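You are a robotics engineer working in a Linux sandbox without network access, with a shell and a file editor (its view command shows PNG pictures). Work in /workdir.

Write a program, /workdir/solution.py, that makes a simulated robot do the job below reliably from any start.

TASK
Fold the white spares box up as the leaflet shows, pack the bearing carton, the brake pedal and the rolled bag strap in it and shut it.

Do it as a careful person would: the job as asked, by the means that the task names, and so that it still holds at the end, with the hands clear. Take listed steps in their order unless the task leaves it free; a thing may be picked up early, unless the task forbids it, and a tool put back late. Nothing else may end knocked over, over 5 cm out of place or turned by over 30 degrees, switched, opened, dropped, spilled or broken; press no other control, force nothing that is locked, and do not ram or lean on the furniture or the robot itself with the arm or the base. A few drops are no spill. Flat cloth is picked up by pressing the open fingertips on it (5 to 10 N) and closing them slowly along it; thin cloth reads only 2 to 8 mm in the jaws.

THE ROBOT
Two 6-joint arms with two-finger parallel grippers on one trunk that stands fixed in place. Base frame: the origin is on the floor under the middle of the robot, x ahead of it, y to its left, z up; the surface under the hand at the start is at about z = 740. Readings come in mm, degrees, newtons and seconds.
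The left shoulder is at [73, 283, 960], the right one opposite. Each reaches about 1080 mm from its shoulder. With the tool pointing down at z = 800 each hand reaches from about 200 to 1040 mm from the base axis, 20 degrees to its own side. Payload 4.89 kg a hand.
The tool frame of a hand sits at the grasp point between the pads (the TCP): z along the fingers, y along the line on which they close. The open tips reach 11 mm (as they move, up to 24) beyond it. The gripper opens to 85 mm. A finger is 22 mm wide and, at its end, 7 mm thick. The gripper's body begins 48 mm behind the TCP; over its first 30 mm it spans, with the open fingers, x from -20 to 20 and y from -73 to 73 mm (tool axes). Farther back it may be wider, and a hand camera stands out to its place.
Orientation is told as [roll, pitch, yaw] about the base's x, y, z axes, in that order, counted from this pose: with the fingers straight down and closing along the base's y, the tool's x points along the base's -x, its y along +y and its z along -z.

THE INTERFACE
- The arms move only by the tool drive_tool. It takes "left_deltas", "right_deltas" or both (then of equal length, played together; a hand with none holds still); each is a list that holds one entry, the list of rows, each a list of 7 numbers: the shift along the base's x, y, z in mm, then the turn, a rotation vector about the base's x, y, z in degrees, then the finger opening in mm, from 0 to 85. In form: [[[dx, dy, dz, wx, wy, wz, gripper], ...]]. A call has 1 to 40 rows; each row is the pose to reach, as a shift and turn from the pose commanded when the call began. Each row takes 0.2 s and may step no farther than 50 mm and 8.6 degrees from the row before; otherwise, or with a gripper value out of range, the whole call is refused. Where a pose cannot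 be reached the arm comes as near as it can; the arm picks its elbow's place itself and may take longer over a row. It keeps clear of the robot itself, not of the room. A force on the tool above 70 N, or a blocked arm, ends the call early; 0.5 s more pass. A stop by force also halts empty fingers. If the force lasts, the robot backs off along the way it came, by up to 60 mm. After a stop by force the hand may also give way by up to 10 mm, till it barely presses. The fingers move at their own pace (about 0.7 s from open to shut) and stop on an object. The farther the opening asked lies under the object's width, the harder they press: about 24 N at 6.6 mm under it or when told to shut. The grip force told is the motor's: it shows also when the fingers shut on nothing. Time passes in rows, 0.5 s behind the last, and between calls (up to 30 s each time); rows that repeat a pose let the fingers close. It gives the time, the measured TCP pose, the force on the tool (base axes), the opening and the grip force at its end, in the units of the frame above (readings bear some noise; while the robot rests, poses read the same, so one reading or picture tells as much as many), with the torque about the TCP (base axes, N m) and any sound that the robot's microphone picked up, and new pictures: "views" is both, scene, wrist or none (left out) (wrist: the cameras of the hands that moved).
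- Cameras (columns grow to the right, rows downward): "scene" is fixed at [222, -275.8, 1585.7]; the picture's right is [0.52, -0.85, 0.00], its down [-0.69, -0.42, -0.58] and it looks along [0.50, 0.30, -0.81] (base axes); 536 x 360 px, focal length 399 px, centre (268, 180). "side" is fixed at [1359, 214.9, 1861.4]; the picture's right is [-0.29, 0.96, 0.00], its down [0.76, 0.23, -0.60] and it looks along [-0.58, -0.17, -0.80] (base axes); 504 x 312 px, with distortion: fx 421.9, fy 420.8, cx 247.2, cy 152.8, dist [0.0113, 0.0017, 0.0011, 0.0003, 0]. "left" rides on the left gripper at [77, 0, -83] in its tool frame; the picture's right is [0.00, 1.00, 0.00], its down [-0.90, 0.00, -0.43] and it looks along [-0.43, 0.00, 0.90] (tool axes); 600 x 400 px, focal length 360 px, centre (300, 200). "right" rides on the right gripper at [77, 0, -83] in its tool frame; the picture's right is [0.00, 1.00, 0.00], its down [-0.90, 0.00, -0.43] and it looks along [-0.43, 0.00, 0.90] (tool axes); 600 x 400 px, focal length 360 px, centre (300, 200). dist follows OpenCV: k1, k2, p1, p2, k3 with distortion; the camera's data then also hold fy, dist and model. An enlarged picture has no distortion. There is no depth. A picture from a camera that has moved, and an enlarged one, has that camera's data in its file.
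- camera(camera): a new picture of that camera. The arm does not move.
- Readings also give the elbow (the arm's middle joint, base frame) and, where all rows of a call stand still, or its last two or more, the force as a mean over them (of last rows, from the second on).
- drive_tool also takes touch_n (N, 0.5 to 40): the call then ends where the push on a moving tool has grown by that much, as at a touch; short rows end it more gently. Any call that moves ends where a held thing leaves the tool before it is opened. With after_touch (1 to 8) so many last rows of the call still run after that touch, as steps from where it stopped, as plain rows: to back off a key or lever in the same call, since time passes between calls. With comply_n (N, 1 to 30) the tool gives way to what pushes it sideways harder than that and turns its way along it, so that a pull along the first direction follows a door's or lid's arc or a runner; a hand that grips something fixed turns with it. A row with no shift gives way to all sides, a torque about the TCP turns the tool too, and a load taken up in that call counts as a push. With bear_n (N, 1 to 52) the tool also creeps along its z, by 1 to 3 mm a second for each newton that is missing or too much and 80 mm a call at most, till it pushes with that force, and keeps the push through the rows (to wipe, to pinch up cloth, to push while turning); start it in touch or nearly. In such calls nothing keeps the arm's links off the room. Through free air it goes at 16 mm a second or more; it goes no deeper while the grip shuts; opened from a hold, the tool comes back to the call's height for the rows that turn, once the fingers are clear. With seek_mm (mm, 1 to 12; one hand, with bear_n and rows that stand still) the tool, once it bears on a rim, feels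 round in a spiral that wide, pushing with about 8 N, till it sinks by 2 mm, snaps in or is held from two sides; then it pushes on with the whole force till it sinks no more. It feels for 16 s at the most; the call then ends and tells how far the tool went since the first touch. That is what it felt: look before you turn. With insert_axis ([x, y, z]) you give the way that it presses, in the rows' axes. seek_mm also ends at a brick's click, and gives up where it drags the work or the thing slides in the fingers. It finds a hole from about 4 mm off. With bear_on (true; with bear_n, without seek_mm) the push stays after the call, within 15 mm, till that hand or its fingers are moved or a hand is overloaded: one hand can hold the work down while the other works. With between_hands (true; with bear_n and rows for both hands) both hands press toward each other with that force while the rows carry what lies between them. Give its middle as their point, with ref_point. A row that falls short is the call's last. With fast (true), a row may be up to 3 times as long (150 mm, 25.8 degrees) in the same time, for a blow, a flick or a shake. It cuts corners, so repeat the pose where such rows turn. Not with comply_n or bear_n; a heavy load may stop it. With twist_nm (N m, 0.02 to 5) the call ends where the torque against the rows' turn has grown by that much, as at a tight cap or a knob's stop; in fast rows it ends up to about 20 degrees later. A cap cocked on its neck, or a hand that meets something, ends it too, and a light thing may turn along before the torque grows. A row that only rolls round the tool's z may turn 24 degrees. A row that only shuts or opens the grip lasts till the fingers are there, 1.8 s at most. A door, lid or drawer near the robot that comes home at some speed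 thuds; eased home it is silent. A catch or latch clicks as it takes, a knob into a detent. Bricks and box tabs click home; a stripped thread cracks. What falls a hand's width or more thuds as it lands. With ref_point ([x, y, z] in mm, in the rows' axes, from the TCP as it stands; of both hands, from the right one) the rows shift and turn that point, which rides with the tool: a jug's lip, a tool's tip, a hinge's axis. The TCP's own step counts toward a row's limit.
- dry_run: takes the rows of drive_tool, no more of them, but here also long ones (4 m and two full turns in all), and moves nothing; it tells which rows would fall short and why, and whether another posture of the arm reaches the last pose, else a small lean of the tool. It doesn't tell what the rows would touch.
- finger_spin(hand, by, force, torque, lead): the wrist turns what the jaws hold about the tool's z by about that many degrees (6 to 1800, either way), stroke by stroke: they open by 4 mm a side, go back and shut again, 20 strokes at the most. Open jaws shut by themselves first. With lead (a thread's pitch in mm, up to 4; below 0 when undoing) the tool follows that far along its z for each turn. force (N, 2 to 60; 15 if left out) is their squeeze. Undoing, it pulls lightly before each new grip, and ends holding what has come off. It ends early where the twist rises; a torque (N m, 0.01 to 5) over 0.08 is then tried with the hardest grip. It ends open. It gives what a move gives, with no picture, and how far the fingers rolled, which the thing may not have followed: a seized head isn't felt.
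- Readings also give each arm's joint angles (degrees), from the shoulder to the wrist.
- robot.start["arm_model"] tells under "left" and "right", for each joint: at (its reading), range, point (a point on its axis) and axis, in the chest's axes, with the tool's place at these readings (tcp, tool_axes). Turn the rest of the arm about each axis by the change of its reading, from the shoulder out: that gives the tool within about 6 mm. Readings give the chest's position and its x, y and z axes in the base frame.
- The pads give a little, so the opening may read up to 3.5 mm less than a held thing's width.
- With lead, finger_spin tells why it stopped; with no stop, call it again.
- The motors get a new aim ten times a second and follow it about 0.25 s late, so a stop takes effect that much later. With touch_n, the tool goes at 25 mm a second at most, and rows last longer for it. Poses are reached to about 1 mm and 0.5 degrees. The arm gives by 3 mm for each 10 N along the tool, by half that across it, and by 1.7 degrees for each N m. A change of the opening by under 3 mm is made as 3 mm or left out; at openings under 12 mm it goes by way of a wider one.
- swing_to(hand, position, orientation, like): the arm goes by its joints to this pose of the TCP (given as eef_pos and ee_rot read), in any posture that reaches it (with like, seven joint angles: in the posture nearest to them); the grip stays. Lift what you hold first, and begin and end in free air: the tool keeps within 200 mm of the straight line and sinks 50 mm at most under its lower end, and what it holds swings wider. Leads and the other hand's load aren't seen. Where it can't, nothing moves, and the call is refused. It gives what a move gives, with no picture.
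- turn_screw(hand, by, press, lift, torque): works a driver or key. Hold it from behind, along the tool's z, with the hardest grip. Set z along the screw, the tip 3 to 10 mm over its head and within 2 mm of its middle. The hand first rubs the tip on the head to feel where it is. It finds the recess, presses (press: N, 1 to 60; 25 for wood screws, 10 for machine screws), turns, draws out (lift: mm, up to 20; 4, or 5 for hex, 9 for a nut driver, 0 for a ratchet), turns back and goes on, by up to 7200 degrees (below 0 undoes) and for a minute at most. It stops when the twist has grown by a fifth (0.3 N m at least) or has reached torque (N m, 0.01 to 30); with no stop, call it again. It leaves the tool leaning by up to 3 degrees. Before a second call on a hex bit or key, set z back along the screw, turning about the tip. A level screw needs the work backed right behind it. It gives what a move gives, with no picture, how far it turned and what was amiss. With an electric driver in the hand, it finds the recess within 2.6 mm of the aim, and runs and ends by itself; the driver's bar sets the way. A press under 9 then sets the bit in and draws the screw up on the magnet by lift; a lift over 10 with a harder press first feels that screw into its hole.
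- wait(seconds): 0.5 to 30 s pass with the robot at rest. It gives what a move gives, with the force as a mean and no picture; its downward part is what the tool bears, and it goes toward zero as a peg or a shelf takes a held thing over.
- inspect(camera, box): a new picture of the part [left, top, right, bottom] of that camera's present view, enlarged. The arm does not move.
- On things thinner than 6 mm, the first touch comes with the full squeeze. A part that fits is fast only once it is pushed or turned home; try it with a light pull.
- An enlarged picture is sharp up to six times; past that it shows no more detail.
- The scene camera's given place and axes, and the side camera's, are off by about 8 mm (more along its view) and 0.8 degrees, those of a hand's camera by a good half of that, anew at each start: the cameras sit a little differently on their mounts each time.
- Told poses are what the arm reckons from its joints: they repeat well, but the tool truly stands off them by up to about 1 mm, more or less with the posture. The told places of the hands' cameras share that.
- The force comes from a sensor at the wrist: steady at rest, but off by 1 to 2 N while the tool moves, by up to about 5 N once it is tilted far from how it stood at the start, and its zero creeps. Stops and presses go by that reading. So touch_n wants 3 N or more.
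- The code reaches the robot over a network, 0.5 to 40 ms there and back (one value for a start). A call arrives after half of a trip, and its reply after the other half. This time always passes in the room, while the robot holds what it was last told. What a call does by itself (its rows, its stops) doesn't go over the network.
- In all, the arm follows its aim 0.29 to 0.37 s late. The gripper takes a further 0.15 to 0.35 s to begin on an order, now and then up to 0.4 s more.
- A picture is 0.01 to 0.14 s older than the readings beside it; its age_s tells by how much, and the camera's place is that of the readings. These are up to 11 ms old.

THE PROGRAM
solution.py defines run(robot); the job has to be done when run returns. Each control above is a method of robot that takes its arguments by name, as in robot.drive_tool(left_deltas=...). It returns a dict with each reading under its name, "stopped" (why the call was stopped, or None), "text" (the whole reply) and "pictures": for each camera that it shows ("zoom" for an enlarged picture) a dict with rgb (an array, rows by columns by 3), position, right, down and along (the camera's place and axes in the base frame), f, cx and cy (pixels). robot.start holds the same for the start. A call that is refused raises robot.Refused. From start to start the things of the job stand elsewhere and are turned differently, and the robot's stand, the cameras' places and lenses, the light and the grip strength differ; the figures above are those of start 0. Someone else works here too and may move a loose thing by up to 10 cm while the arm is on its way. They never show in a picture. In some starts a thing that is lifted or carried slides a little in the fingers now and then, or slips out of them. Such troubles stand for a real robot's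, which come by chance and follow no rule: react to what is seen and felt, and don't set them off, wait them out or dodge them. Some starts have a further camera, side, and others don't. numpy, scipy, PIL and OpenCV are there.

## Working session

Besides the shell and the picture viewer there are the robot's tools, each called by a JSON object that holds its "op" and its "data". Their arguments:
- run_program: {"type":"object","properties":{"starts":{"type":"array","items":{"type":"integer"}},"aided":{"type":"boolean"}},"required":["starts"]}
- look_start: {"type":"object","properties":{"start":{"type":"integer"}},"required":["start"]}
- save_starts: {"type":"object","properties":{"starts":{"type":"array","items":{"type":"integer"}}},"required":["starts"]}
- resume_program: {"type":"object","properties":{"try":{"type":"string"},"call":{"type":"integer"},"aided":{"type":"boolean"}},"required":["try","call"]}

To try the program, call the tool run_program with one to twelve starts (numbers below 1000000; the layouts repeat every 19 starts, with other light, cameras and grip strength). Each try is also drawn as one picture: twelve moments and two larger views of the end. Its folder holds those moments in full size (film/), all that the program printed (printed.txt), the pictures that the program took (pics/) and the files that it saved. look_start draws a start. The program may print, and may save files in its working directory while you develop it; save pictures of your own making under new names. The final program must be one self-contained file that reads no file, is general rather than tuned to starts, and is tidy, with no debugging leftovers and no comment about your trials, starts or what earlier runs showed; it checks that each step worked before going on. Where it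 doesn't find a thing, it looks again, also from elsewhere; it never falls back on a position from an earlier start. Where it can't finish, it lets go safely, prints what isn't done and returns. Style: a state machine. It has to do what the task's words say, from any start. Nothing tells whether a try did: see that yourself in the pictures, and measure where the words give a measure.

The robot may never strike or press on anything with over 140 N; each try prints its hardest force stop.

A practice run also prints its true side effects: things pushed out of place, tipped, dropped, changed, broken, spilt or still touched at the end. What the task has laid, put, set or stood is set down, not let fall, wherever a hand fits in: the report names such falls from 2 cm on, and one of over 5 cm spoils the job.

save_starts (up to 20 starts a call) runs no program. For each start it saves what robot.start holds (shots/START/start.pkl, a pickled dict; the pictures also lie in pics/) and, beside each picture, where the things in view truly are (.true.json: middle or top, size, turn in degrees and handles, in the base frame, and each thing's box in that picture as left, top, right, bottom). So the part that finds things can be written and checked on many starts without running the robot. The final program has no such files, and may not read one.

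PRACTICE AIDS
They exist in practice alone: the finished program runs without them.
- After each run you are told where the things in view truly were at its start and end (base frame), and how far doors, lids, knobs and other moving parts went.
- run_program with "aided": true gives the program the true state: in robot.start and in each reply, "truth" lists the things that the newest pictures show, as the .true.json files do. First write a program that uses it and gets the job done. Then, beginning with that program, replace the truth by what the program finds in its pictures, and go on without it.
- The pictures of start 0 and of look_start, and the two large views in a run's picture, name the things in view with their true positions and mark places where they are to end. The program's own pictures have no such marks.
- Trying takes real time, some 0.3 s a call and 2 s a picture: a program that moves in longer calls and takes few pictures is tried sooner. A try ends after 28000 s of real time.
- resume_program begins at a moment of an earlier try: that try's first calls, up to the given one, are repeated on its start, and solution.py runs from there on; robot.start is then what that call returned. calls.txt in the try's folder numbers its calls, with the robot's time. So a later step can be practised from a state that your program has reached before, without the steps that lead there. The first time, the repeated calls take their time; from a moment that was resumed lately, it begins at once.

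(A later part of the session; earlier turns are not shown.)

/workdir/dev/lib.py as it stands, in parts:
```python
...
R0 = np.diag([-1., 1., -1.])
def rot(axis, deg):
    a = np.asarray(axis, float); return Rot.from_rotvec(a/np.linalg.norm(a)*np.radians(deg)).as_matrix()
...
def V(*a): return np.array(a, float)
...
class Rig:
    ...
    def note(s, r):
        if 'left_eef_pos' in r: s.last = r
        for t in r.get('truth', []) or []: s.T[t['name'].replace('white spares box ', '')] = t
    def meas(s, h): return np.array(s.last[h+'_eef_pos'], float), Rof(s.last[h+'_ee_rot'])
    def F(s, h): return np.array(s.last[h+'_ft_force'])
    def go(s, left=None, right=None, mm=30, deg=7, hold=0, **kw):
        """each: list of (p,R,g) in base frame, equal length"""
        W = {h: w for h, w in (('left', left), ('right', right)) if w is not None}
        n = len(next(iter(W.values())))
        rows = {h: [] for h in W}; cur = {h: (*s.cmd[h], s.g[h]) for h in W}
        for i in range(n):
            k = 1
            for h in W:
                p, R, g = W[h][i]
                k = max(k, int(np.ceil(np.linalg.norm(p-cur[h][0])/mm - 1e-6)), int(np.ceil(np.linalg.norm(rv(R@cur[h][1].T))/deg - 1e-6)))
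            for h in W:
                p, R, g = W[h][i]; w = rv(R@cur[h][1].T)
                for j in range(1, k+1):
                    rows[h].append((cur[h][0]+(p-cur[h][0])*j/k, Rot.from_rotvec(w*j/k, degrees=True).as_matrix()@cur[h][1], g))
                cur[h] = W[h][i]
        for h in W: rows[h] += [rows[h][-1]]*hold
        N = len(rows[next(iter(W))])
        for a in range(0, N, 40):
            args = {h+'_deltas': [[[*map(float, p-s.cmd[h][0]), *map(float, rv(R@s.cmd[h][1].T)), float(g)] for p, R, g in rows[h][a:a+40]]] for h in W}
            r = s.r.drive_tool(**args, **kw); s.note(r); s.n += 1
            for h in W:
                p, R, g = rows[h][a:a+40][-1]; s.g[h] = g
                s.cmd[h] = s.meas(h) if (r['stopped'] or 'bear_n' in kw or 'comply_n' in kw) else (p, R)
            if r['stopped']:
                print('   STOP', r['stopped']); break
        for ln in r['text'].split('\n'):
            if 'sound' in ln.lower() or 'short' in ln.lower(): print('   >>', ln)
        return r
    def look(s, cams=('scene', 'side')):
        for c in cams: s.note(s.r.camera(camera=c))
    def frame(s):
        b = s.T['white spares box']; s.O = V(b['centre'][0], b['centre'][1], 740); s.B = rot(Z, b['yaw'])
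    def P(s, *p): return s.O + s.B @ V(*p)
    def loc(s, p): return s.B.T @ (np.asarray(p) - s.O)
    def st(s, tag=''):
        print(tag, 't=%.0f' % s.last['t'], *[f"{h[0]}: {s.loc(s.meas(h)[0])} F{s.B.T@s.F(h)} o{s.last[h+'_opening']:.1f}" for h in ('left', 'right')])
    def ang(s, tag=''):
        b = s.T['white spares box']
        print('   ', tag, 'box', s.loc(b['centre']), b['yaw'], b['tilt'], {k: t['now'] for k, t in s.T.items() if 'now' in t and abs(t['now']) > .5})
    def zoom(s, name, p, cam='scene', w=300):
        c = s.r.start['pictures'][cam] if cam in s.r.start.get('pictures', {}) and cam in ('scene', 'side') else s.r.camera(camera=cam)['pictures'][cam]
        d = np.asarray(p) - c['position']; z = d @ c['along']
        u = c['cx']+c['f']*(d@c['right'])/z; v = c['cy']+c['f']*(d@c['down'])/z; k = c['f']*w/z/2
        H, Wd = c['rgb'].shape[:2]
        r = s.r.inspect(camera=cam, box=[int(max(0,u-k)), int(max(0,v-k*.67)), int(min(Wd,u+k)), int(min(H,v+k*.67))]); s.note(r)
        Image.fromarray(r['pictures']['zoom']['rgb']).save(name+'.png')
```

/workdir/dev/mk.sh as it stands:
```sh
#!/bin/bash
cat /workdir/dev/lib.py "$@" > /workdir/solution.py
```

View /workdir/tmp/m.png

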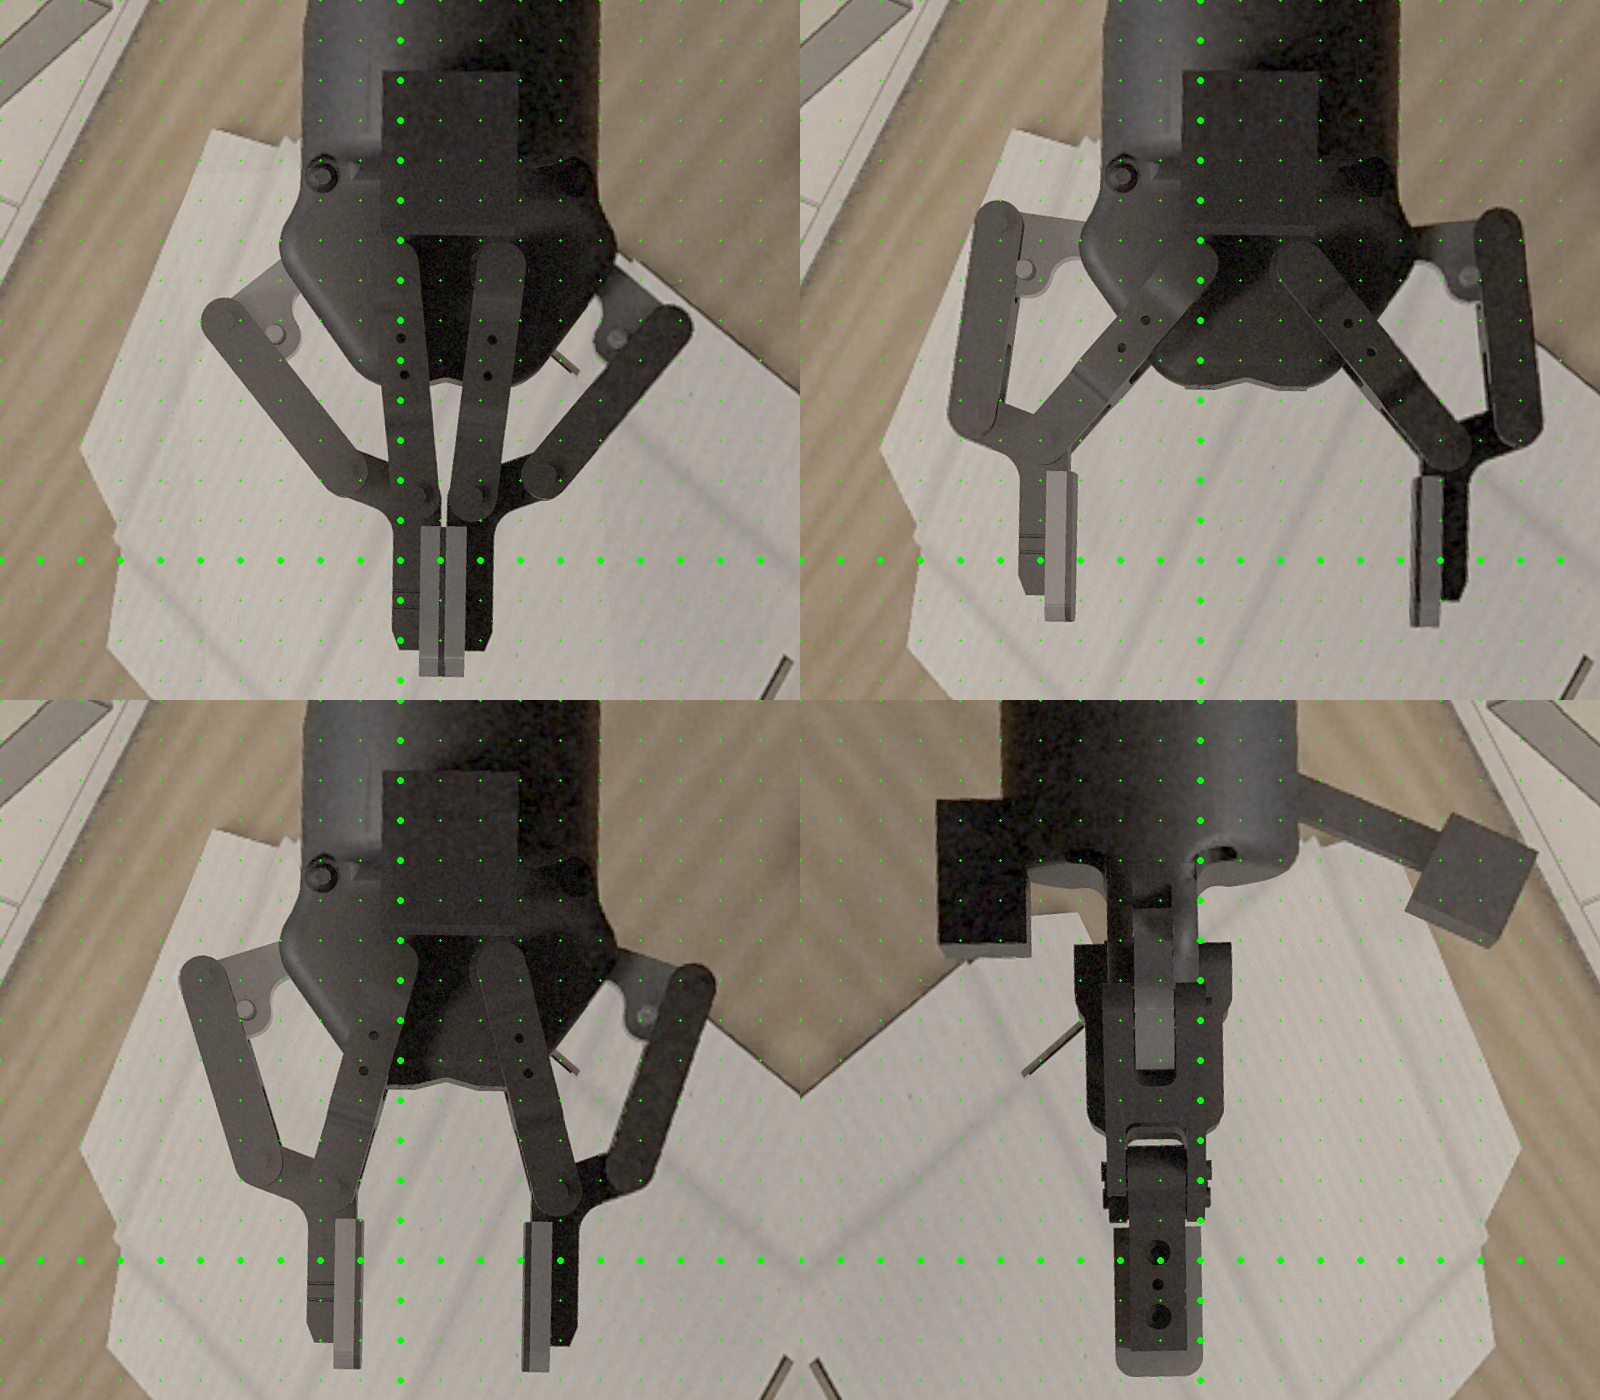

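```bash
cd /workdir
cat > dev/ops.py <<'E'
TIP=23.8
def hv(deg): return V(np.cos(np.radians(deg)), np.sin(np.radians(deg)), 0)
def ori(cam, ldir=0, lean=0):
    """box-frame orientation: camera side toward angle cam, hand leaning toward ldir"""
    return rot(np.cross(Z,hv(ldir)), lean) @ rot(Z, cam+180) @ R0
def sup(R, d):
    l = R.T@d
    return R@V(11*np.clip(l[0]*20,-1,1), 6*np.clip(l[1]*20,-1,1), TIP)
class Ops(Rig):
    def W(s, p, R, g=0): return (s.O+s.B@p, s.B@R, g)
    def mv(s, h, L, **kw): return s.go(**{h:[s.W(*w) for w in L]}, **kw)
    def here(s,h): return s.loc(s.cmd[h][0]), s.B.T@s.cmd[h][1]
    def up(s,h,z=130):
        p,R=s.here(h)
        if p[2]<z: s.mv(h,[(V(p[0],p[1],z),R,s.g[h])])
    def park(s,h):
        s.up(h); s.go(**{h:[(V(600,330 if h=='left' else -300,980),R0,0)]},mm=45,deg=8)
    def hold(s,h,x,y,R,press=7):
        s.up(h)
        p=V(x,y,3)-R@V(0,0,TIP); p[2]=3-sup(R,-Z)[2]
        s.mv(h,[(p+Z*100,R),(p+Z*4,R)],mm=40,deg=8)
        s.mv(h,[(p-Z*press,R)],mm=3,hold=1); s.st('hold')
    def stage1(s,h,c,a,L,cam,top=70,push=5.5):
        u=hv(a); R=ori(cam); half=sup(R,-u)@-u
        s.up(h)
        p=c+u*(L+half+6)+Z*TIP
        s.mv(h,[(p+Z*100,R),(p+Z*4,R)],mm=40,deg=8)
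        s.mv(h,[(p-Z*.2,R)],mm=3,hold=1)
        s.mv(h,[(p-u*14-Z*.2,R)],mm=1.5,touch_n=4)
        e=(s.loc(s.meas(h)[0])-c)@u-half; print('edge',e,L); s.st()
        r=e-push
        arc=lambda t:(c+u*(half+r*np.cos(t)+1.5*np.sin(t))+Z*(TIP-.2+1.5-1.5*np.cos(t)+r*np.sin(t)),R)
        s.mv(h,[arc(0)],hold=1); s.st('preload')
        s.mv(h,[arc(np.radians(t)) for t in np.arange(3,top+1,3)],hold=1); s.st('lifted')
        p,_=s.here(h); t=np.radians(top)
        s.mv(h,[(p+12*(u*np.cos(t)+Z*np.sin(t)),R)],mm=4)
    def stage2(s,h,c,a,L,cam,top,r=33,lean=30,wait=0):
        u=hv(a); c=c+Z*1.5
        def arc(t):
            R=ori(cam,a,lean*np.clip((170-t)/70,0,1)); t=np.radians(t)
            n=u*np.sin(t)-Z*np.cos(t)
            K=c+r*(u*np.cos(t)+Z*np.sin(t))+1.5*n
            return K-sup(R,-u),R
        R=ori(cam,a,lean); p0=c+u*(L+12)-sup(R,-u); p0[2]=2-sup(R,-Z)[2]
        p1=p0-u*(L+12-r)
        s.mv(h,[(p0+Z*45,R),(p0,R)],mm=15,deg=8)
        s.mv(h,[(p1,R)]+[arc(t) for t in np.linspace(35,top,12)],mm=8,hold=1,views='both'); s.st('over'); s.ang()
        if wait: s.note(s.r.wait(seconds=wait))
        s.mv(h,[arc(t) for t in np.linspace(top,65,7)],mm=10); s.up(h,100); s.look(); s.ang('rest')
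    def ear(s,h,sx,sy,R,top=155,r=38):
        c=V(91.4*sx,63.3*sy,0); e0=V(0,sy,0); e1=V(-sx,0,0)
        def arc(t,z=10):
            t=np.radians(t); d=e0*np.cos(t)+e1*np.sin(t); n=e0*np.sin(t)-e1*np.cos(t)
            return c+d*r+n*14.5+Z*z-R@V(0,0,TIP),R
        s.up(h,100)
        s.mv(h,[arc(-20,80),arc(-20)],mm=30,deg=8)
        s.mv(h,[arc(t) for t in np.linspace(-10,top,16)],hold=1,views='both'); s.st('ear'); s.ang()
        s.mv(h,[arc(t) for t in np.linspace(top,65,7)]+[arc(65,80)],mm=20); s.look(); s.ang('rest')
E
cat > dev/e6.py <<'E'
def run(robot):
    s = Ops(robot); s.frame(); s.ang()
    s.hold('left',-40,0,ori(-90,-160,20))
    s.stage1('right',V(91.4,0,0),0,45.3,0)
    s.look(); s.ang('after1')
    s.stage2('right',V(91.4,0,0),0,45.3,0,131,wait=30)
    s.ear('right',1,-1,ori(0)); s.ear('right',1,1,ori(0))
    s.park('left'); s.look(); s.frame()
    s.hold('right',40,10,ori(0,10,20))
    s.stage1('left',V(-91.4,0,0),180,45.3,180)
    s.look(); s.ang('after1')
    s.stage2('left',V(-91.4,0,0),180,45.3,180,131,wait=30)
    s.ear('left',-1,1,ori(180)); s.ear('left',-1,-1,ori(180))
    s.zoom('a', s.P(0,0,20), 'scene', 350)
E
dev/mk.sh dev/ops.py dev/e6.py
```

```text
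(no output)
```

{"op": "run_program", "data": {"starts": [1], "aided": true}}

```text
start 1: the program ran to its end; ended at 158 s after 60 calls; force stops 0; side effects: spares is still touched; picture: runs/009_start1/film.png
truly, at the start (base frame, mm): white spares box middle [728.0, 69.0, 741.0], turned -124.0 degrees; bearing carton middle [509.0, -62.0, 749.0], turned -163.0 degrees; white spares box inside top [730.0, 68.0, 743.0], turned -124.0 degrees; brake pedal middle [621.0, -195.0, 748.0], turned 21.0 degrees; rolled bag strap middle [897.0, 262.0, 749.0], turned 11.0 degrees; white spares box left front ear middle [715.0, 215.0, 741.0], turned to -0.0 degrees (shut 90.0, open 0.0); white spares box right back ear middle [739.0, -75.0, 741.0], turned to 0.0 degrees (shut 90.0, open 0.0); white spares box right side middle [665.0, -26.0, 741.0], turned to 0.0 degrees (shut 90.0, open 0.0); white spares box right front ear middle [589.0, 25.0, 741.0], turned to -0.0 degrees (shut 90.0, open 0.0); white spares box inner wall middle [611.0, 147.0, 741.0], turned to 0.0 degrees (shut 90.0, open 0.0); white spares box right lid wing middle [817.0, -115.0, 741.0], turned to 0.0 degrees (shut 90.0, open 0.0); white spares box wall top middle [633.0, 133.0, 741.0], turned to -0.0 degrees (shut 90.0, open 0.0); white spares box left side middle [792.0, 164.0, 741.0], turned to 0.0 degrees (shut 90.0, open 0.0); white spares box front wall middle [654.0, 119.0, 741.0], turned to -0.0 degrees (shut 90.0, open 0.0); white spares box back wall middle [803.0, 20.0, 741.0], turned to -0.0 degrees (shut 90.0, open 0.0); white spares box lid middle [873.0, -27.0, 741.0], turned to -0.0 degrees (shut 90.0, open 0.0)
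truly, at the end (base frame, mm): white spares box middle [729.0, 69.0, 741.0], turned -124.0 degrees; bearing carton middle [509.0, -62.0, 749.0], turned -163.0 degrees; white spares box inside top [730.0, 69.0, 743.0], turned -124.0 degrees; brake pedal middle [621.0, -195.0, 748.0], turned 21.0 degrees; rolled bag strap middle [897.0, 262.0, 749.0], turned 11.0 degrees; white spares box right side middle [665.0, -26.0, 742.0], turned to 0.1 degrees (shut 90.0, open 0.0); white spares box back wall middle [803.0, 20.0, 741.0], turned to 0.0 degrees (shut 90.0, open 0.0); white spares box right back ear middle [739.0, -74.0, 742.0], turned to 0.0 degrees (shut 90.0, open 0.0); white spares box front wall middle [654.0, 119.0, 742.0], turned to 0.0 degrees (shut 90.0, open 0.0); white spares box left front ear middle [715.0, 215.0, 742.0], turned to -0.0 degrees (shut 90.0, open 0.0); white spares box right front ear middle [589.0, 25.0, 742.0], turned to -0.0 degrees (shut 90.0, open 0.0); white spares box wall top middle [633.0, 133.0, 742.0], turned to -0.0 degrees (shut 90.0, open 0.0); white spares box inner wall middle [612.0, 147.0, 742.0], turned to -0.0 degrees (shut 90.0, open 0.0); white spares box left side middle [792.0, 165.0, 742.0], turned to 0.0 degrees (shut 90.0, open 0.0); white spares box lid middle [873.0, -27.0, 742.0], turned to -0.0 degrees (shut 90.0, open 0.0); white spares box right lid wing middle [818.0, -114.0, 741.0], turned to 0.0 degrees (shut 90.0, open 0.0)
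truly, parts that move: white spares box left front ear turns from 90 (shut) to 0 (open) degrees: -0 at the start, -0 to -0 on the way, -0 at the end; white spares box right back ear turns from 90 (shut) to 0 (open) degrees: 0 at the start, 0 to 0 on the way, 0 at the end; white spares box right side turns from 90 (shut) to 0 (open) degrees: 0 at the start, 0 to 0.1 on the way, 0.1 at the end; white spares box right front ear turns from 90 (shut) to 0 (open) degrees: -0 at the start, -0 to -0 on the way, -0 at the end; white spares box inner wall turns from 90 (shut) to 0 (open) degrees: 0 at the start, 0 to 0 on the way, -0 at the end; white spares box right lid wing turns from 90 (shut) to 0 (open) degrees: 0 at the start, 0 to 0 on the way, 0 at the end; white spares box wall top turns from 90 (shut) to 0 (open) degrees: -0 at the start, -0 to -0 on the way, -0 at the end; white spares box left side turns from 90 (shut) to 0 (open) degrees: 0 at the start, 0 to 0 on the way, 0 at the end
     box [0. 0. 1.] -124.0 0 {}
hold t=4 l: [-48.1  -2.7  26.6] F[-0.2 -0.1  9.8] o0.0 r: [282.7  46.8 272.3] F[-0.1 -0.3 -0.3] o85.3
   STOP stopped in row 3 (right hand): the force on the tool changed by as much as was asked; the commanded pose now lies on the row's line, as far along as the tool got
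edge 49.6460502272958 45.3
 t=10 l: [-48.3  -2.8  27. ] F[0.1 0.1 2.5] o0.0 r: [152.   -0.1  23.8] F[-0.1 -0.3 -0.2] o0.0
preload t=10 l: [-48.2  -2.9  27.1] F[0.1 0.7 2.2] o0.0 r: [147.1  -0.1  23.8] F[2.1 0.5 2.7] o0.0
lifted t=16 l: [-48.2  -2.9  27.1] F[-0.3  0.8  2.1] o0.0 r: [120.    0.2  65.3] F[ 0.7  0.  -0.5] o0.0
    after1 box [0. 0. 1.] -124.0 0 {}
over t=24 l: [-48.3  -2.9  27.1] F[-0.1  0.2  2.3] o0.0 r: [89.   0.3 46.7] F[0.1 0.4 0.2] o0.0
     box [0. 0. 1.] -124.0 0 {}
    rest box [0. 0. 1.] -124.0 0 {}
ear t=63 l: [-48.2  -2.9  27.1] F[ 0.2 -0.1  2.6] o0.0 r: [ 62.2 -34.8  34. ] F[0.2 0.  0.1] o0.0
     box [0. 0. 1.] -124.0 0 {}
    rest box [0. 0. 1.] -124.0 0 {}
ear t=73 l: [-48.3  -2.9  27.1] F[ 0.1 -0.4  2.6] o0.0 r: [62.4 35.2 33.4] F[0.3 0.1 0.2] o0.0
     box [0. 0. 1.] -124.0 0 {}
    rest box [0. 0. 1.] -124.0 0 {}
hold t=83 l: [-145.6 -251.9  245.4] F[-0.1 -0.3 -1. ] o0.0 r: [47.8 11.5 28.5] F[ 2.7 -1.5 12.2] o0.0
edge 37.94264743404361 45.3
 t=92 l: [-140.3    0.3   29. ] F[-0.4  0.4  0.1] o0.0 r: [47.8 11.6 28.5] F[ 2.6 -1.2 12.3] o0.0
preload t=93 l: [-135.1    0.    28.9] F[-0.9 -0.4 -0.6] o0.0 r: [47.8 11.6 28.5] F[ 2.7 -1.3 12.3] o0.0
lifted t=98 l: [-116.1    0.2   60. ] F[-0.1 -0.7 -0.4] o0.0 r: [47.7 11.7 28.5] F[ 2.1 -1.2 12.1] o0.0
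    after1 box [0. 0. 1.] -124.0 0 {}
over t=106 l: [-88.9  -0.4  51.9] F[-1.1  0.2 -0.1] o0.0 r: [47.7 11.7 28.5] F[ 1.8 -1.2 12.2] o0.0
     box [-0.6  0.8  1. ] -124.0 0 {}
    rest box [-0.6  0.8  1. ] -124.0 0 {}
ear t=146 l: [-62.   35.   39.2] F[-0.7  0.4 -1.2] o0.0 r: [47.5 11.8 28.5] F[ 1.6 -0.7 11.8] o0.0
     box [-0.6  0.8  1. ] -124.0 0 {}
    rest box [-0.6  0.8  1. ] -124.0 0 {}
ear t=155 l: [-63.  -34.9  38.9] F[ 0.   0.  -0.9] o0.0 r: [47.5 11.9 28.5] F[ 1.2 -0.7 11.5] o0.0
     box [-0.6  0.8  1. ] -124.0 0 {}
    rest box [-0.6  0.8  1. ] -124.0 0 {}
```

```bash
cd /workdir; d=$(ls -d runs/* | tail -1); grep -v STOP $d/printed.txt | sed 's/right /r/g; s/left /l/g' | cut -c1-200; tail -1 $d/calls.txt
```

```text
     box [0. 0. 1.] -124.0 0 {}
hold t=4 l: [-48.1  -2.7  26.6] F[-0.2 -0.1  9.8] o0.0 r: [282.7  46.8 272.3] F[-0.1 -0.3 -0.3] o85.3
edge 49.6460502272958 45.3
 t=10 l: [-48.3  -2.8  27. ] F[0.1 0.1 2.5] o0.0 r: [152.   -0.1  23.8] F[-0.1 -0.3 -0.2] o0.0
preload t=10 l: [-48.2  -2.9  27.1] F[0.1 0.7 2.2] o0.0 r: [147.1  -0.1  23.8] F[2.1 0.5 2.7] o0.0
lifted t=16 l: [-48.2  -2.9  27.1] F[-0.3  0.8  2.1] o0.0 r: [120.    0.2  65.3] F[ 0.7  0.  -0.5] o0.0
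    after1 box [0. 0. 1.] -124.0 0 {}
over t=24 l: [-48.3  -2.9  27.1] F[-0.1  0.2  2.3] o0.0 r: [89.   0.3 46.7] F[0.1 0.4 0.2] o0.0
     box [0. 0. 1.] -124.0 0 {}
    rest box [0. 0. 1.] -124.0 0 {}
ear t=63 l: [-48.2  -2.9  27.1] F[ 0.2 -0.1  2.6] o0.0 r: [ 62.2 -34.8  34. ] F[0.2 0.  0.1] o0.0
     box [0. 0. 1.] -124.0 0 {}
    rest box [0. 0. 1.] -124.0 0 {}
ear t=73 l: [-48.3  -2.9  27.1] F[ 0.1 -0.4  2.6] o0.0 r: [62.4 35.2 33.4] F[0.3 0.1 0.2] o0.0
     box [0. 0. 1.] -124.0 0 {}
    rest box [0. 0. 1.] -124.0 0 {}
hold t=83 l: [-145.6 -251.9  245.4] F[-0.1 -0.3 -1. ] o0.0 r: [47.8 11.5 28.5] F[ 2.7 -1.5 12.2] o0.0
edge 37.94264743404361 45.3
 t=92 l: [-140.3    0.3   29. ] F[-0.4  0.4  0.1] o0.0 r: [47.8 11.6 28.5] F[ 2.6 -1.2 12.3] o0.0
preload t=93 l: [-135.1    0.    28.9] F[-0.9 -0.4 -0.6] o0.0 r: [47.8 11.6 28.5] F[ 2.7 -1.3 12.3] o0.0
lifted t=98 l: [-116.1    0.2   60. ] F[-0.1 -0.7 -0.4] o0.0 r: [47.7 11.7 28.5] F[ 2.1 -1.2 12.1] o0.0
    after1 box [0. 0. 1.] -124.0 0 {}
over t=106 l: [-88.9  -0.4  51.9] F[-1.1  0.2 -0.1] o0.0 r: [47.7 11.7 28.5] F[ 1.8 -1.2 12.2] o0.0
     box [-0.6  0.8  1. ] -124.0 0 {}
    rest box [-0.6  0.8  1. ] -124.0 0 {}
ear t=146 l: [-62.   35.   39.2] F[-0.7  0.4 -1.2] o0.0 r: [47.5 11.8 28.5] F[ 1.6 -0.7 11.8] o0.0
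     box [-0.6  0.8  1. ] -124.0 0 {}
    rest box [-0.6  0.8  1. ] -124.0 0 {}
ear t=155 l: [-63.  -34.9  38.9] F[ 0.   0.  -0.9] o0.0 r: [47.5 11.9 28.5] F[ 1.2 -0.7 11.5] o0.0
     box [-0.6  0.8  1. ] -124.0 0 {}
    rest box [-0.6  0.8  1. ] -124.0 0 {}
60 157.9 s inspect
```

```bash
cd /workdir
python3 - <<'E'
s=open('dev/lib.py').read()
s=s.replace("""        n = len(next(iter(W.values())))
""","""        n = len(next(iter(W.values())))
        for h in W:
            if np.linalg.norm(s.F(h)) < 1.5 and np.linalg.norm(s.meas(h)[0]-s.cmd[h][0]) > 2.5:
                print('   resync', h, s.meas(h)[0]-s.cmd[h][0]); s.cmd[h] = s.meas(h)
""")
s=s.replace("print('   STOP', r['stopped']); break","""print('   STOP', r['stopped'][:150])
                for h in s.cmd: s.cmd[h] = s.meas(h)
                break""")
s=s.replace("""print(tag, 't=%.0f' % s.last['t'], *[f"{h[0]}: {s.loc(s.meas(h)[0])} F{s.B.T@s.F(h)} o{s.last[h+'_opening']:.1f}" for h in ('left', 'right')])""","""print(tag, 't=%.0f' % s.last['t'], *[f"{h[0]}:{s.loc(s.meas(h)[0])}F{s.B.T@s.F(h)}o{s.last[h+'_opening']:.0f}".replace('  ',' ').replace('  ',' ') for h in ('left', 'right') if s.meas(h)[0][2]<950])""")
s=s.replace("{k: t['now'] for k, t in s.T.items() if 'now' in t and abs(t['now']) > .5}","' '.join(''.join(w[0] for w in k.split())+'=%.0f'%t['now'] for k, t in sorted(s.T.items()) if 'now' in t and abs(t['now']) > .5)")
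open('dev/lib.py','w').write(s)
s=open('dev/ops.py').read()
s=s.replace("press=7","press=13")
s=s.replace("""        s.mv(h,[(p-Z*.2,R)],mm=3,hold=1)
        s.mv(h,[(p-u*14-Z*.2,R)],mm=1.5,touch_n=4)
        e=(s.loc(s.meas(h)[0])-c)@u-half; print('edge',e,L); s.st()
        r=e-push
""","""        s.mv(h,[(p+Z*.3,R)],mm=3); s.st('down')
        r=L-2
        for i in range(4):
            s.mv(h,[(c+u*(half+r)+Z*(TIP+.3),R)],mm=3); s.st('r=%.1f'%r)
            f=s.F(h)@s.B@u
            if f>10: break
            r-=min(4,(13-f)/2.5)
""").replace("TIP-.2+1.5","TIP+.3+1.5").replace("""        s.mv(h,[arc(0)],hold=1); s.st('preload')
""","").replace("np.arange(3,top+1,3)],hold=1)","np.arange(5,top+1,5)])")
open('dev/ops.py','w').write(s)
s=open('dev/e6.py').read()
s=s.replace("    s.look(); s.ang('after1')\n","")
open('dev/e6.py','w').write(s)
E
sed -i "s/hold=1,views='both'); s.st('ear'); s.ang()/hold=1,views='scene'); s.st('ear'); s.ang()/; s/hold=1,views='both'); s.st('over')/hold=1,views='scene'); s.st('over')/; s/s.up(h,100); s.look(); s.ang('rest')/s.up(h,100)/; s/mm=20); s.look(); s.ang('rest')/mm=20)/" dev/ops.py
dev/mk.sh dev/ops.py dev/e6.py; cat > dev/last.sh <<'E'
#!/bin/bash
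cd /workdir; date; d=$(ls -d runs/* | tail -1); echo $d; cut -c1-220 $d/printed.txt; tail -1 $d/calls.txt
E
chmod +x dev/last.sh
```

```text
(no output)
```

{"op": "run_program", "data": {"starts": [1], "aided": true}}

```text
start 1: the program ran to its end; ended at 156 s after 44 calls; force stops 0; side effects: spares is still touched; picture: runs/010_start1/film.png
truly, at the start (base frame, mm): white spares box middle [728.0, 69.0, 741.0], turned -124.0 degrees; bearing carton middle [509.0, -62.0, 749.0], turned -163.0 degrees; white spares box inside top [730.0, 68.0, 743.0], turned -124.0 degrees; brake pedal middle [621.0, -195.0, 748.0], turned 21.0 degrees; rolled bag strap middle [897.0, 262.0, 749.0], turned 11.0 degrees; white spares box left front ear middle [715.0, 215.0, 741.0], turned to -0.0 degrees (shut 90.0, open 0.0); white spares box right back ear middle [739.0, -75.0, 741.0], turned to 0.0 degrees (shut 90.0, open 0.0); white spares box right side middle [665.0, -26.0, 741.0], turned to 0.0 degrees (shut 90.0, open 0.0); white spares box right front ear middle [589.0, 25.0, 741.0], turned to -0.0 degrees (shut 90.0, open 0.0); white spares box inner wall middle [611.0, 147.0, 741.0], turned to 0.0 degrees (shut 90.0, open 0.0); white spares box right lid wing middle [817.0, -115.0, 741.0], turned to 0.0 degrees (shut 90.0, open 0.0); white spares box wall top middle [633.0, 133.0, 741.0], turned to -0.0 degrees (shut 90.0, open 0.0); white spares box left side middle [792.0, 164.0, 741.0], turned to 0.0 degrees (shut 90.0, open 0.0); white spares box front wall middle [654.0, 119.0, 741.0], turned to -0.0 degrees (shut 90.0, open 0.0); white spares box back wall middle [803.0, 20.0, 741.0], turned to -0.0 degrees (shut 90.0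, open 0.0); white spares box lid middle [873.0, -27.0, 741.0], turned to -0.0 degrees (shut 90.0, open 0.0)
truly, at the end (base frame, mm): white spares box middle [730.0, 70.0, 741.0], turned -124.0 degrees; bearing carton middle [509.0, -62.0, 749.0], turned -163.0 degrees; white spares box inside top [731.0, 69.0, 743.0], turned -124.0 degrees; brake pedal middle [621.0, -195.0, 748.0], turned 21.0 degrees; rolled bag strap middle [897.0, 262.0, 749.0], turned 11.0 degrees; white spares box right side middle [667.0, -25.0, 742.0], turned to 0.4 degrees (shut 90.0, open 0.0); white spares box back wall middle [804.0, 21.0, 741.0], turned to 0.1 degrees (shut 90.0, open 0.0); white spares box right back ear middle [741.0, -74.0, 742.0], turned to 0.1 degrees (shut 90.0, open 0.0); white spares box left front ear middle [717.0, 216.0, 743.0], turned to 0.0 degrees (shut 90.0, open 0.0); white spares box front wall middle [656.0, 119.0, 742.0], turned to 0.0 degrees (shut 90.0, open 0.0); white spares box wall top middle [634.0, 134.0, 742.0], turned to -0.0 degrees (shut 90.0, open 0.0); white spares box right front ear middle [590.0, 26.0, 742.0], turned to 0.0 degrees (shut 90.0, open 0.0); white spares box inner wall middle [613.0, 148.0, 742.0], turned to -0.0 degrees (shut 90.0, open 0.0); white spares box left side middle [793.0, 165.0, 743.0], turned to 4.8 degrees (shut 90.0, open 0.0); white spares box lid middle [874.0, -26.0, 742.0], turned to -0.1 degrees (shut 90.0, open 0.0); white spares box right lid wing middle [819.0, -114.0, 742.0], turned to 0.0 degrees (shut 90.0, open 0.0)
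truly, parts that move: white spares box left front ear turns from 90 (shut) to 0 (open) degrees: -0 at the start, -0 to -0 on the way, 0 at the end; white spares box right back ear turns from 90 (shut) to 0 (open) degrees: 0 at the start, 0 to 0.1 on the way, 0.1 at the end; white spares box right side turns from 90 (shut) to 0 (open) degrees: 0 at the start, 0 to 0.4 on the way, 0.4 at the end; white spares box right front ear turns from 90 (shut) to 0 (open) degrees: -0 at the start, -0 to -0 on the way, 0 at the end; white spares box inner wall turns from 90 (shut) to 0 (open) degrees: 0 at the start, 0 to 0 on the way, -0 at the end; white spares box right lid wing turns from 90 (shut) to 0 (open) degrees: 0 at the start, 0 to 0 on the way, 0 at the end; white spares box wall top turns from 90 (shut) to 0 (open) degrees: -0 at the start, -0 to -0 on the way, -0 at the end; white spares box left side turns from 90 (shut) to 0 (open) degrees: 0 at the start, 0 to 5.2 on the way, 4.8 at the end
     box [0. 0. 1.] -124.0 0 
hold t=5 l:[-48.2 -2.6 26.2]F[ 1.3 -3.1 22.5]o0
down t=9 l:[-48.2 -2.6 26.2]F[ 1.4 -3. 22.2]o0 r:[153.9 -0.5 24.6]F[ 0.1 -0.3 -0.2]o0
r=43.3 t=10 l:[-48.2 -2.6 26.2]F[ 1.2 -3. 22.5]o0 r:[146.8 -0.4 24.4]F[ 3.8 -0.6 0.8]o0
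r=39.6 t=11 l:[-49.2 -2.5 26.2]F[-1.4 -2.4 21.9]o0 r:[145.7 -0.3 24.3]F[11.9 1.3 1.5]o0
lifted t=14 l:[-49.6 -2.3 26.2]F[-2.2 -1.5 21.3]o0 r:[117.1 -0.4 62.1]F[ 0.6 0.2 -0.3]o0
over t=22 l:[-49.6 -2.2 26.2]F[-2.1 -2.6 22.7]o0 r:[87.9 -0.2 47.4]F[ 0.8 -0.1 0.5]o0
     box [-1.9  1.1  1. ] -124.0 0 
ear t=62 l:[-49.4 -2. 26.2]F[-2.1 -3. 22.1]o0 r:[ 61.7 -35.2 34.7]F[-0.3 -0.4 0.2]o0
     box [-1.9  1.1  1. ] -124.0 0 
ear t=72 l:[-49.3 -1.9 26.1]F[-1.9 -2.5 22.1]o0 r:[61.6 34.9 33.9]F[0.4 0.4 0.3]o0
     box [-1.9  1.1  1. ] -124.0 0 
hold t=84 r:[47. 11.5 28.3]F[ 5.6 -3.1 22.9]o0
down t=90 l:[-153.6 -0.3 24.2]F[-0.8 -0.4 -0.5]o0 r:[46.9 11.5 28.3]F[ 4.8 -2.8 23.1]o0
r=43.3 t=91 l:[-147.7 -0.4 25.3]F[-5.7 -0.5 -0.1]o0 r:[46.8 11.6 28.3]F[ 5. -2.6 23.3]o0
r=40.4 t=92 l:[-147.5 -0.4 25.8]F[-12.3 0.5 -0.6]o0 r:[46.8 11.6 28.3]F[ 5.9 -2.9 23.4]o0
lifted t=96 l:[-117.5 0. 63.5]F[0. 0.1 0.4]o0 r:[46.9 11.6 28.3]F[ 4.9 -3. 23.2]o0
over t=104 l:[-88. -0. 47.2]F[-1. -0.3 0.2]o0 r:[46.9 11.7 28.3]F[ 2.2 -1.1 22.6]o0
     box [-0.6  0.8  1. ] -124.0 0 ls=5
ear t=143 l:[-62.9 34.6 33.5]F[0.2 0.1 0.1]o0 r:[47. 12. 28.6]F[ 1.1 -1.9 22.4]o0
     box [-0.6  0.8  1. ] -124.0 0 ls=5
ear t=153 l:[-62.5 -34.8 33.5]F[-0.3 -0.4 -0.4]o0 r:[46.9 12.1 28.6]F[ 3. -1.1 22.5]o0
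     box [-0.6  0.8  1. ] -124.0 0 ls=5
```

```bash
cd /workdir
python3 - <<'E'
s=open('dev/ops.py').read()
s=s.replace("""    l = R.T@d
    return R@V(11*np.clip(l[0]*20,-1,1), 6*np.clip(l[1]*20,-1,1), TIP)""","""    P = FP@R.T; h = P@d; w = np.exp((h-h.max())/.2)
    return w@P/w.sum()""").replace("def sup(","FP=np.array([(a*x,b*y,TIP-z) for x,y,z in ((8,6,0),(11,6,3),(7,11,6.5),(7,12.5,11)) for a in (1,-1) for b in (1,-1)])\ndef sup(")
s=s.replace("press=13","press=19").replace("u=hv(a); R=ori(cam); half=sup(R,-u)@-u","u=hv(a); R=ori(cam); half=6").replace("top=70,push","top=85,push")
s=s.replace("if f>10: break","if f>12: break").replace("(13-f)/2.5","(15-f)/2.3").replace("r=L-2","r=L-5").replace("TIP+.3","TIP").replace("p+Z*.3","p")
s=s.replace("return K-sup(R,-u),R","return K-sup(R,-n if t>1.5 else -u),R").replace("p0=c+u*(L+12)","p0=c+u*(L+6)").replace("p1=p0-u*(L+12-r)","p1=p0-u*(L+6-r*.85)")
open('dev/ops.py','w').write(s)
s=open('dev/e6.py').read()
s=s.replace("0,45.3,0","0,45.3,-90").replace("180,45.3,180","180,45.3,-90")
open('dev/e6.py','w').write(s)
E
dev/mk.sh dev/ops.py dev/e6.py
```

```text
(no output)
```

{"op": "run_program", "data": {"starts": [1], "aided": true}}

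```text
start 1: the program ran to its end; ended at 158 s after 44 calls; force stops 0; side effects: spares is still touched; picture: runs/011_start1/film.png
truly, at the start (base frame, mm): white spares box middle [728.0, 69.0, 741.0], turned -124.0 degrees; bearing carton middle [509.0, -62.0, 749.0], turned -163.0 degrees; white spares box inside top [730.0, 68.0, 743.0], turned -124.0 degrees; brake pedal middle [621.0, -195.0, 748.0], turned 21.0 degrees; rolled bag strap middle [897.0, 262.0, 749.0], turned 11.0 degrees; white spares box left front ear middle [715.0, 215.0, 741.0], turned to -0.0 degrees (shut 90.0, open 0.0); white spares box right back ear middle [739.0, -75.0, 741.0], turned to 0.0 degrees (shut 90.0, open 0.0); white spares box right side middle [665.0, -26.0, 741.0], turned to 0.0 degrees (shut 90.0, open 0.0); white spares box right front ear middle [589.0, 25.0, 741.0], turned to -0.0 degrees (shut 90.0, open 0.0); white spares box inner wall middle [611.0, 147.0, 741.0], turned to 0.0 degrees (shut 90.0, open 0.0); white spares box right lid wing middle [817.0, -115.0, 741.0], turned to 0.0 degrees (shut 90.0, open 0.0); white spares box wall top middle [633.0, 133.0, 741.0], turned to -0.0 degrees (shut 90.0, open 0.0); white spares box left side middle [792.0, 164.0, 741.0], turned to 0.0 degrees (shut 90.0, open 0.0); white spares box front wall middle [654.0, 119.0, 741.0], turned to -0.0 degrees (shut 90.0, open 0.0); white spares box back wall middle [803.0, 20.0, 741.0], turned to -0.0 degrees (shut 90.0, open 0.0); white spares box lid middle [873.0, -27.0, 741.0], turned to -0.0 degrees (shut 90.0, open 0.0)
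truly, at the end (base frame, mm): white spares box middle [732.0, 71.0, 741.0], turned -124.0 degrees; bearing carton middle [509.0, -62.0, 749.0], turned -163.0 degrees; white spares box inside top [733.0, 70.0, 743.0], turned -124.0 degrees; brake pedal middle [621.0, -195.0, 748.0], turned 21.0 degrees; rolled bag strap middle [897.0, 262.0, 749.0], turned 11.0 degrees; white spares box right side middle [677.0, -11.0, 763.0], turned to 71.4 degrees (shut 90.0, open 0.0); white spares box right back ear middle [746.0, -29.0, 771.0], turned to 79.4 degrees (shut 90.0, open 0.0); white spares box left front ear middle [713.0, 168.0, 771.0], turned to 76.7 degrees (shut 90.0, open 0.0); white spares box right front ear middle [634.0, 49.0, 772.0], turned to 78.3 degrees (shut 90.0, open 0.0); white spares box back wall middle [806.0, 21.0, 741.0], turned to 0.2 degrees (shut 90.0, open 0.0); white spares box front wall middle [657.0, 120.0, 742.0], turned to 0.1 degrees (shut 90.0, open 0.0); white spares box wall top middle [636.0, 135.0, 742.0], turned to -0.0 degrees (shut 90.0, open 0.0); white spares box left side middle [786.0, 152.0, 763.0], turned to 74.1 degrees (shut 90.0, open 0.0); white spares box inner wall middle [615.0, 149.0, 742.0], turned to -0.0 degrees (shut 90.0, open 0.0); white spares box left back ear middle [830.0, 94.0, 770.0], turned to 77.1 degrees (shut 90.0, open 0.0); white spares box lid middle [876.0, -26.0, 742.0], turned to -0.1 degrees (shut 90.0, open 0.0)
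truly, parts that move: white spares box left front ear turns from 90 (shut) to 0 (open) degrees: -0 at the start, -0 to 148.5 on the way, 76.7 at the end; white spares box right back ear turns from 90 (shut) to 0 (open) degrees: 0 at the start, 0 to 153.6 on the way, 79.4 at the end; white spares box right side turns from 90 (shut) to 0 (open) degrees: 0 at the start, 0 to 125.2 on the way, 71.4 at the end; white spares box right front ear turns from 90 (shut) to 0 (open) degrees: -0 at the start, -0 to 151.6 on the way, 78.3 at the end; white spares box inner wall turns from 90 (shut) to 0 (open) degrees: 0 at the start, 0 to 0 on the way, -0 at the end; white spares box right lid wing turns from 90 (shut) to 0 (open) degrees: 0 at the start, 0 to 0 on the way, -0 at the end; white spares box wall top turns from 90 (shut) to 0 (open) degrees: -0 at the start, -0 to -0 on the way, -0 at the end; white spares box left side turns from 90 (shut) to 0 (open) degrees: 0 at the start, 0 to 128 on the way, 74.1 at the end
     box [0. 0. 1.] -124.0 0 
hold t=5 l:[-47.4 -2.4 25.9]F[ 4. -7.2 36.4]o0
down t=10 l:[-47.5 -2.2 26. ]F[ 3.6 -7.2 36.8]o0 r:[148.5 -0.4 24. ]F[-0.1 0.1 0.2]o0
r=40.3 t=11 l:[-47.6 -2.2 26. ]F[ 3. -6.6 36. ]o0 r:[140.6 0.5 23.7]F[10.8 2. 2.4]o0
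r=38.5 t=12 l:[-48.1 -2. 26.2]F[ 2.1 -6.5 35.8]o0 r:[140. 0.6 23.9]F[13.5 2.1 2.8]o0
lifted t=16 l:[-48.7 -2. 26.1]F[ 0.8 -4.4 35.6]o0 r:[103.3 0.3 67.8]F[5.8 0.2 9. ]o0
over t=23 l:[-48.8 -1.9 26.1]F[ 1.6 -4.5 35.8]o0 r:[83.6 0.2 49.2]F[4.5 1.7 0.9]o0
     box [-1.9  1.1  1. ] -124.0 0 rs=125
ear t=64 l:[-49.2 -1.3 25.8]F[ 0.1 -3.5 35.4]o0 r:[ 61.2 -34.7 34. ]F[ 0.1 -0.4 0.3]o0
     box [-1.9  1.1  1. ] -124.0 0 rfe=152 rs=72
ear t=74 l:[-49.2 -1.2 25.8]F[ 0.5 -3.5 35.5]o0 r:[62. 35.3 34.1]F[-0.4 0.9 0.4]o0
     box [-1.9  1.1  1. ] -124.0 0 rbe=154 rfe=78 rs=71
hold t=87 r:[47.6 11.4 28.1]F[ 6.7 -6.1 36.7]o0
down t=91 l:[-148.8 -0.1 24.3]F[-0.2 -0.2 0.3]o0 r:[47.3 11.5 28.1]F[ 6.6 -6. 36.7]o0
r=40.3 t=93 l:[-141.8 -0.1 25.1]F[-11.6 0.7 -0.2]o0 r:[47.3 11.6 28.1]F[ 7.1 -6.3 36.7]o0
r=38.8 t=94 l:[-141.6 -0.1 25.1]F[-13. 0.7 -0.3]o0 r:[47.4 11.7 28.1]F[ 6.6 -6. 37. ]o0
lifted t=98 l:[-104.8 0.1 68.2]F[-4.8 -0.6 7.6]o0 r:[47.4 11.7 28.1]F[ 6.4 -5.2 36.2]o0
over t=105 l:[-84.2 0.3 49.9]F[-4.1 -1.9 0.9]o0 r:[47.2 11.9 28.1]F[ 5.5 -3.2 36.2]o0
     box [-0.6  0.8  1. ] -124.0 0 ls=128 rbe=80 rfe=78 rs=71
ear t=146 l:[-62.4 34.7 33.5]F[ 0.8 -0.4 -0.1]o0 r:[46.5 12.4 28.3]F[ 4.3 -1.5 35.8]o0
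     box [-1.4  0.3  1. ] -124.0 0 lbe=149 ls=74 rbe=79 rfe=78 rs=71
ear t=156 l:[-61.4 -35.4 33.2]F[-0.4 0.4 -0.1]o0 r:[46.3 12.5 28.3]F[ 4. -1.1 35.5]o0
     box [-1.4  0.3  1. ] -124.0 0 lbe=77 lfe=148 ls=74 rbe=79 rfe=78 rs=71
```

```bash
cd /workdir
python3 - <<'E'
s=open('dev/ops.py').read()
s+='''
    def raise_front(s,h,cam,wait=0):
        u=-Y; c=V(0,-66.6,1.5); R=ori(cam,-90,30)
        def K(r,t):
            t=np.radians(t); n=u*np.sin(t)-Z*np.cos(t)
            return c+r*(u*np.cos(t)+Z*np.sin(t))+1.5*n-sup(R,-u),R
        p0=c+u*95-sup(R,-u); p0[2]=2-sup(R,-Z)[2]
        s.mv(h,[(p0+Z*55,R),(p0,R)],mm=15,deg=8)
        s.mv(h,[(p0-u*42,R)],mm=8,views='scene'); s.st('under'); s.ang()
        s.mv(h,[K(r,t) for r,t in ((50,22),(46,30),(42,40),(38,50),(36,60))],mm=8,views='scene'); s.st('60'); s.ang()
        s.mv(h,[K(36,t) for t in (70,80,86,92)],mm=8,hold=1,views='scene'); s.st('90'); s.ang()
        s.zoom('raised', s.P(0,-60,40), 'scene', 260)
        if wait: s.note(s.r.wait(seconds=wait))
        s.mv(h,[K(36,70),K(40,45),K(60,35)],mm=15,views='scene'); s.ang('rest')
    def jaw(s,cam,lean,w,A):
        """pose whose outer finger has its inner tip corner at A=(y,z)"""
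        R=ori(cam,-90,lean); l=np.radians(lean)
        return V(0,*A)+w/2*V(0,np.cos(l),np.sin(l))-R@V(0,0,23.3),R,w
'''
s=s.replace("s.mv(h,[(p,R)],mm=3); s.st('down')","s.mv(h,[(p-Z,R)],mm=3); s.st('down')").replace("c+u*(half+r)+Z*(TIP)","c+u*(half+r)+Z*(TIP-1)")
open('dev/ops.py','w').write(s)
E
cat > dev/e7.py <<'E'
def run(robot):
    s = Ops(robot); s.look(); s.frame(); s.ang()
    s.up('right'); s.up('left'); s.mv('left',[(V(0,-220,130),ori(180))])
    s.hold('right',0,-72,ori(60,60,30))
    s.stage1('left',V(0,-115,0),-90,47,180)
    s.hold('right',0,45,ori(60,60,25)); s.look(); s.frame(); s.ang()
    s.raise_front('left',180,wait=10)
E
dev/mk.sh dev/ops.py dev/e7.py
```

```text
(no output)
```

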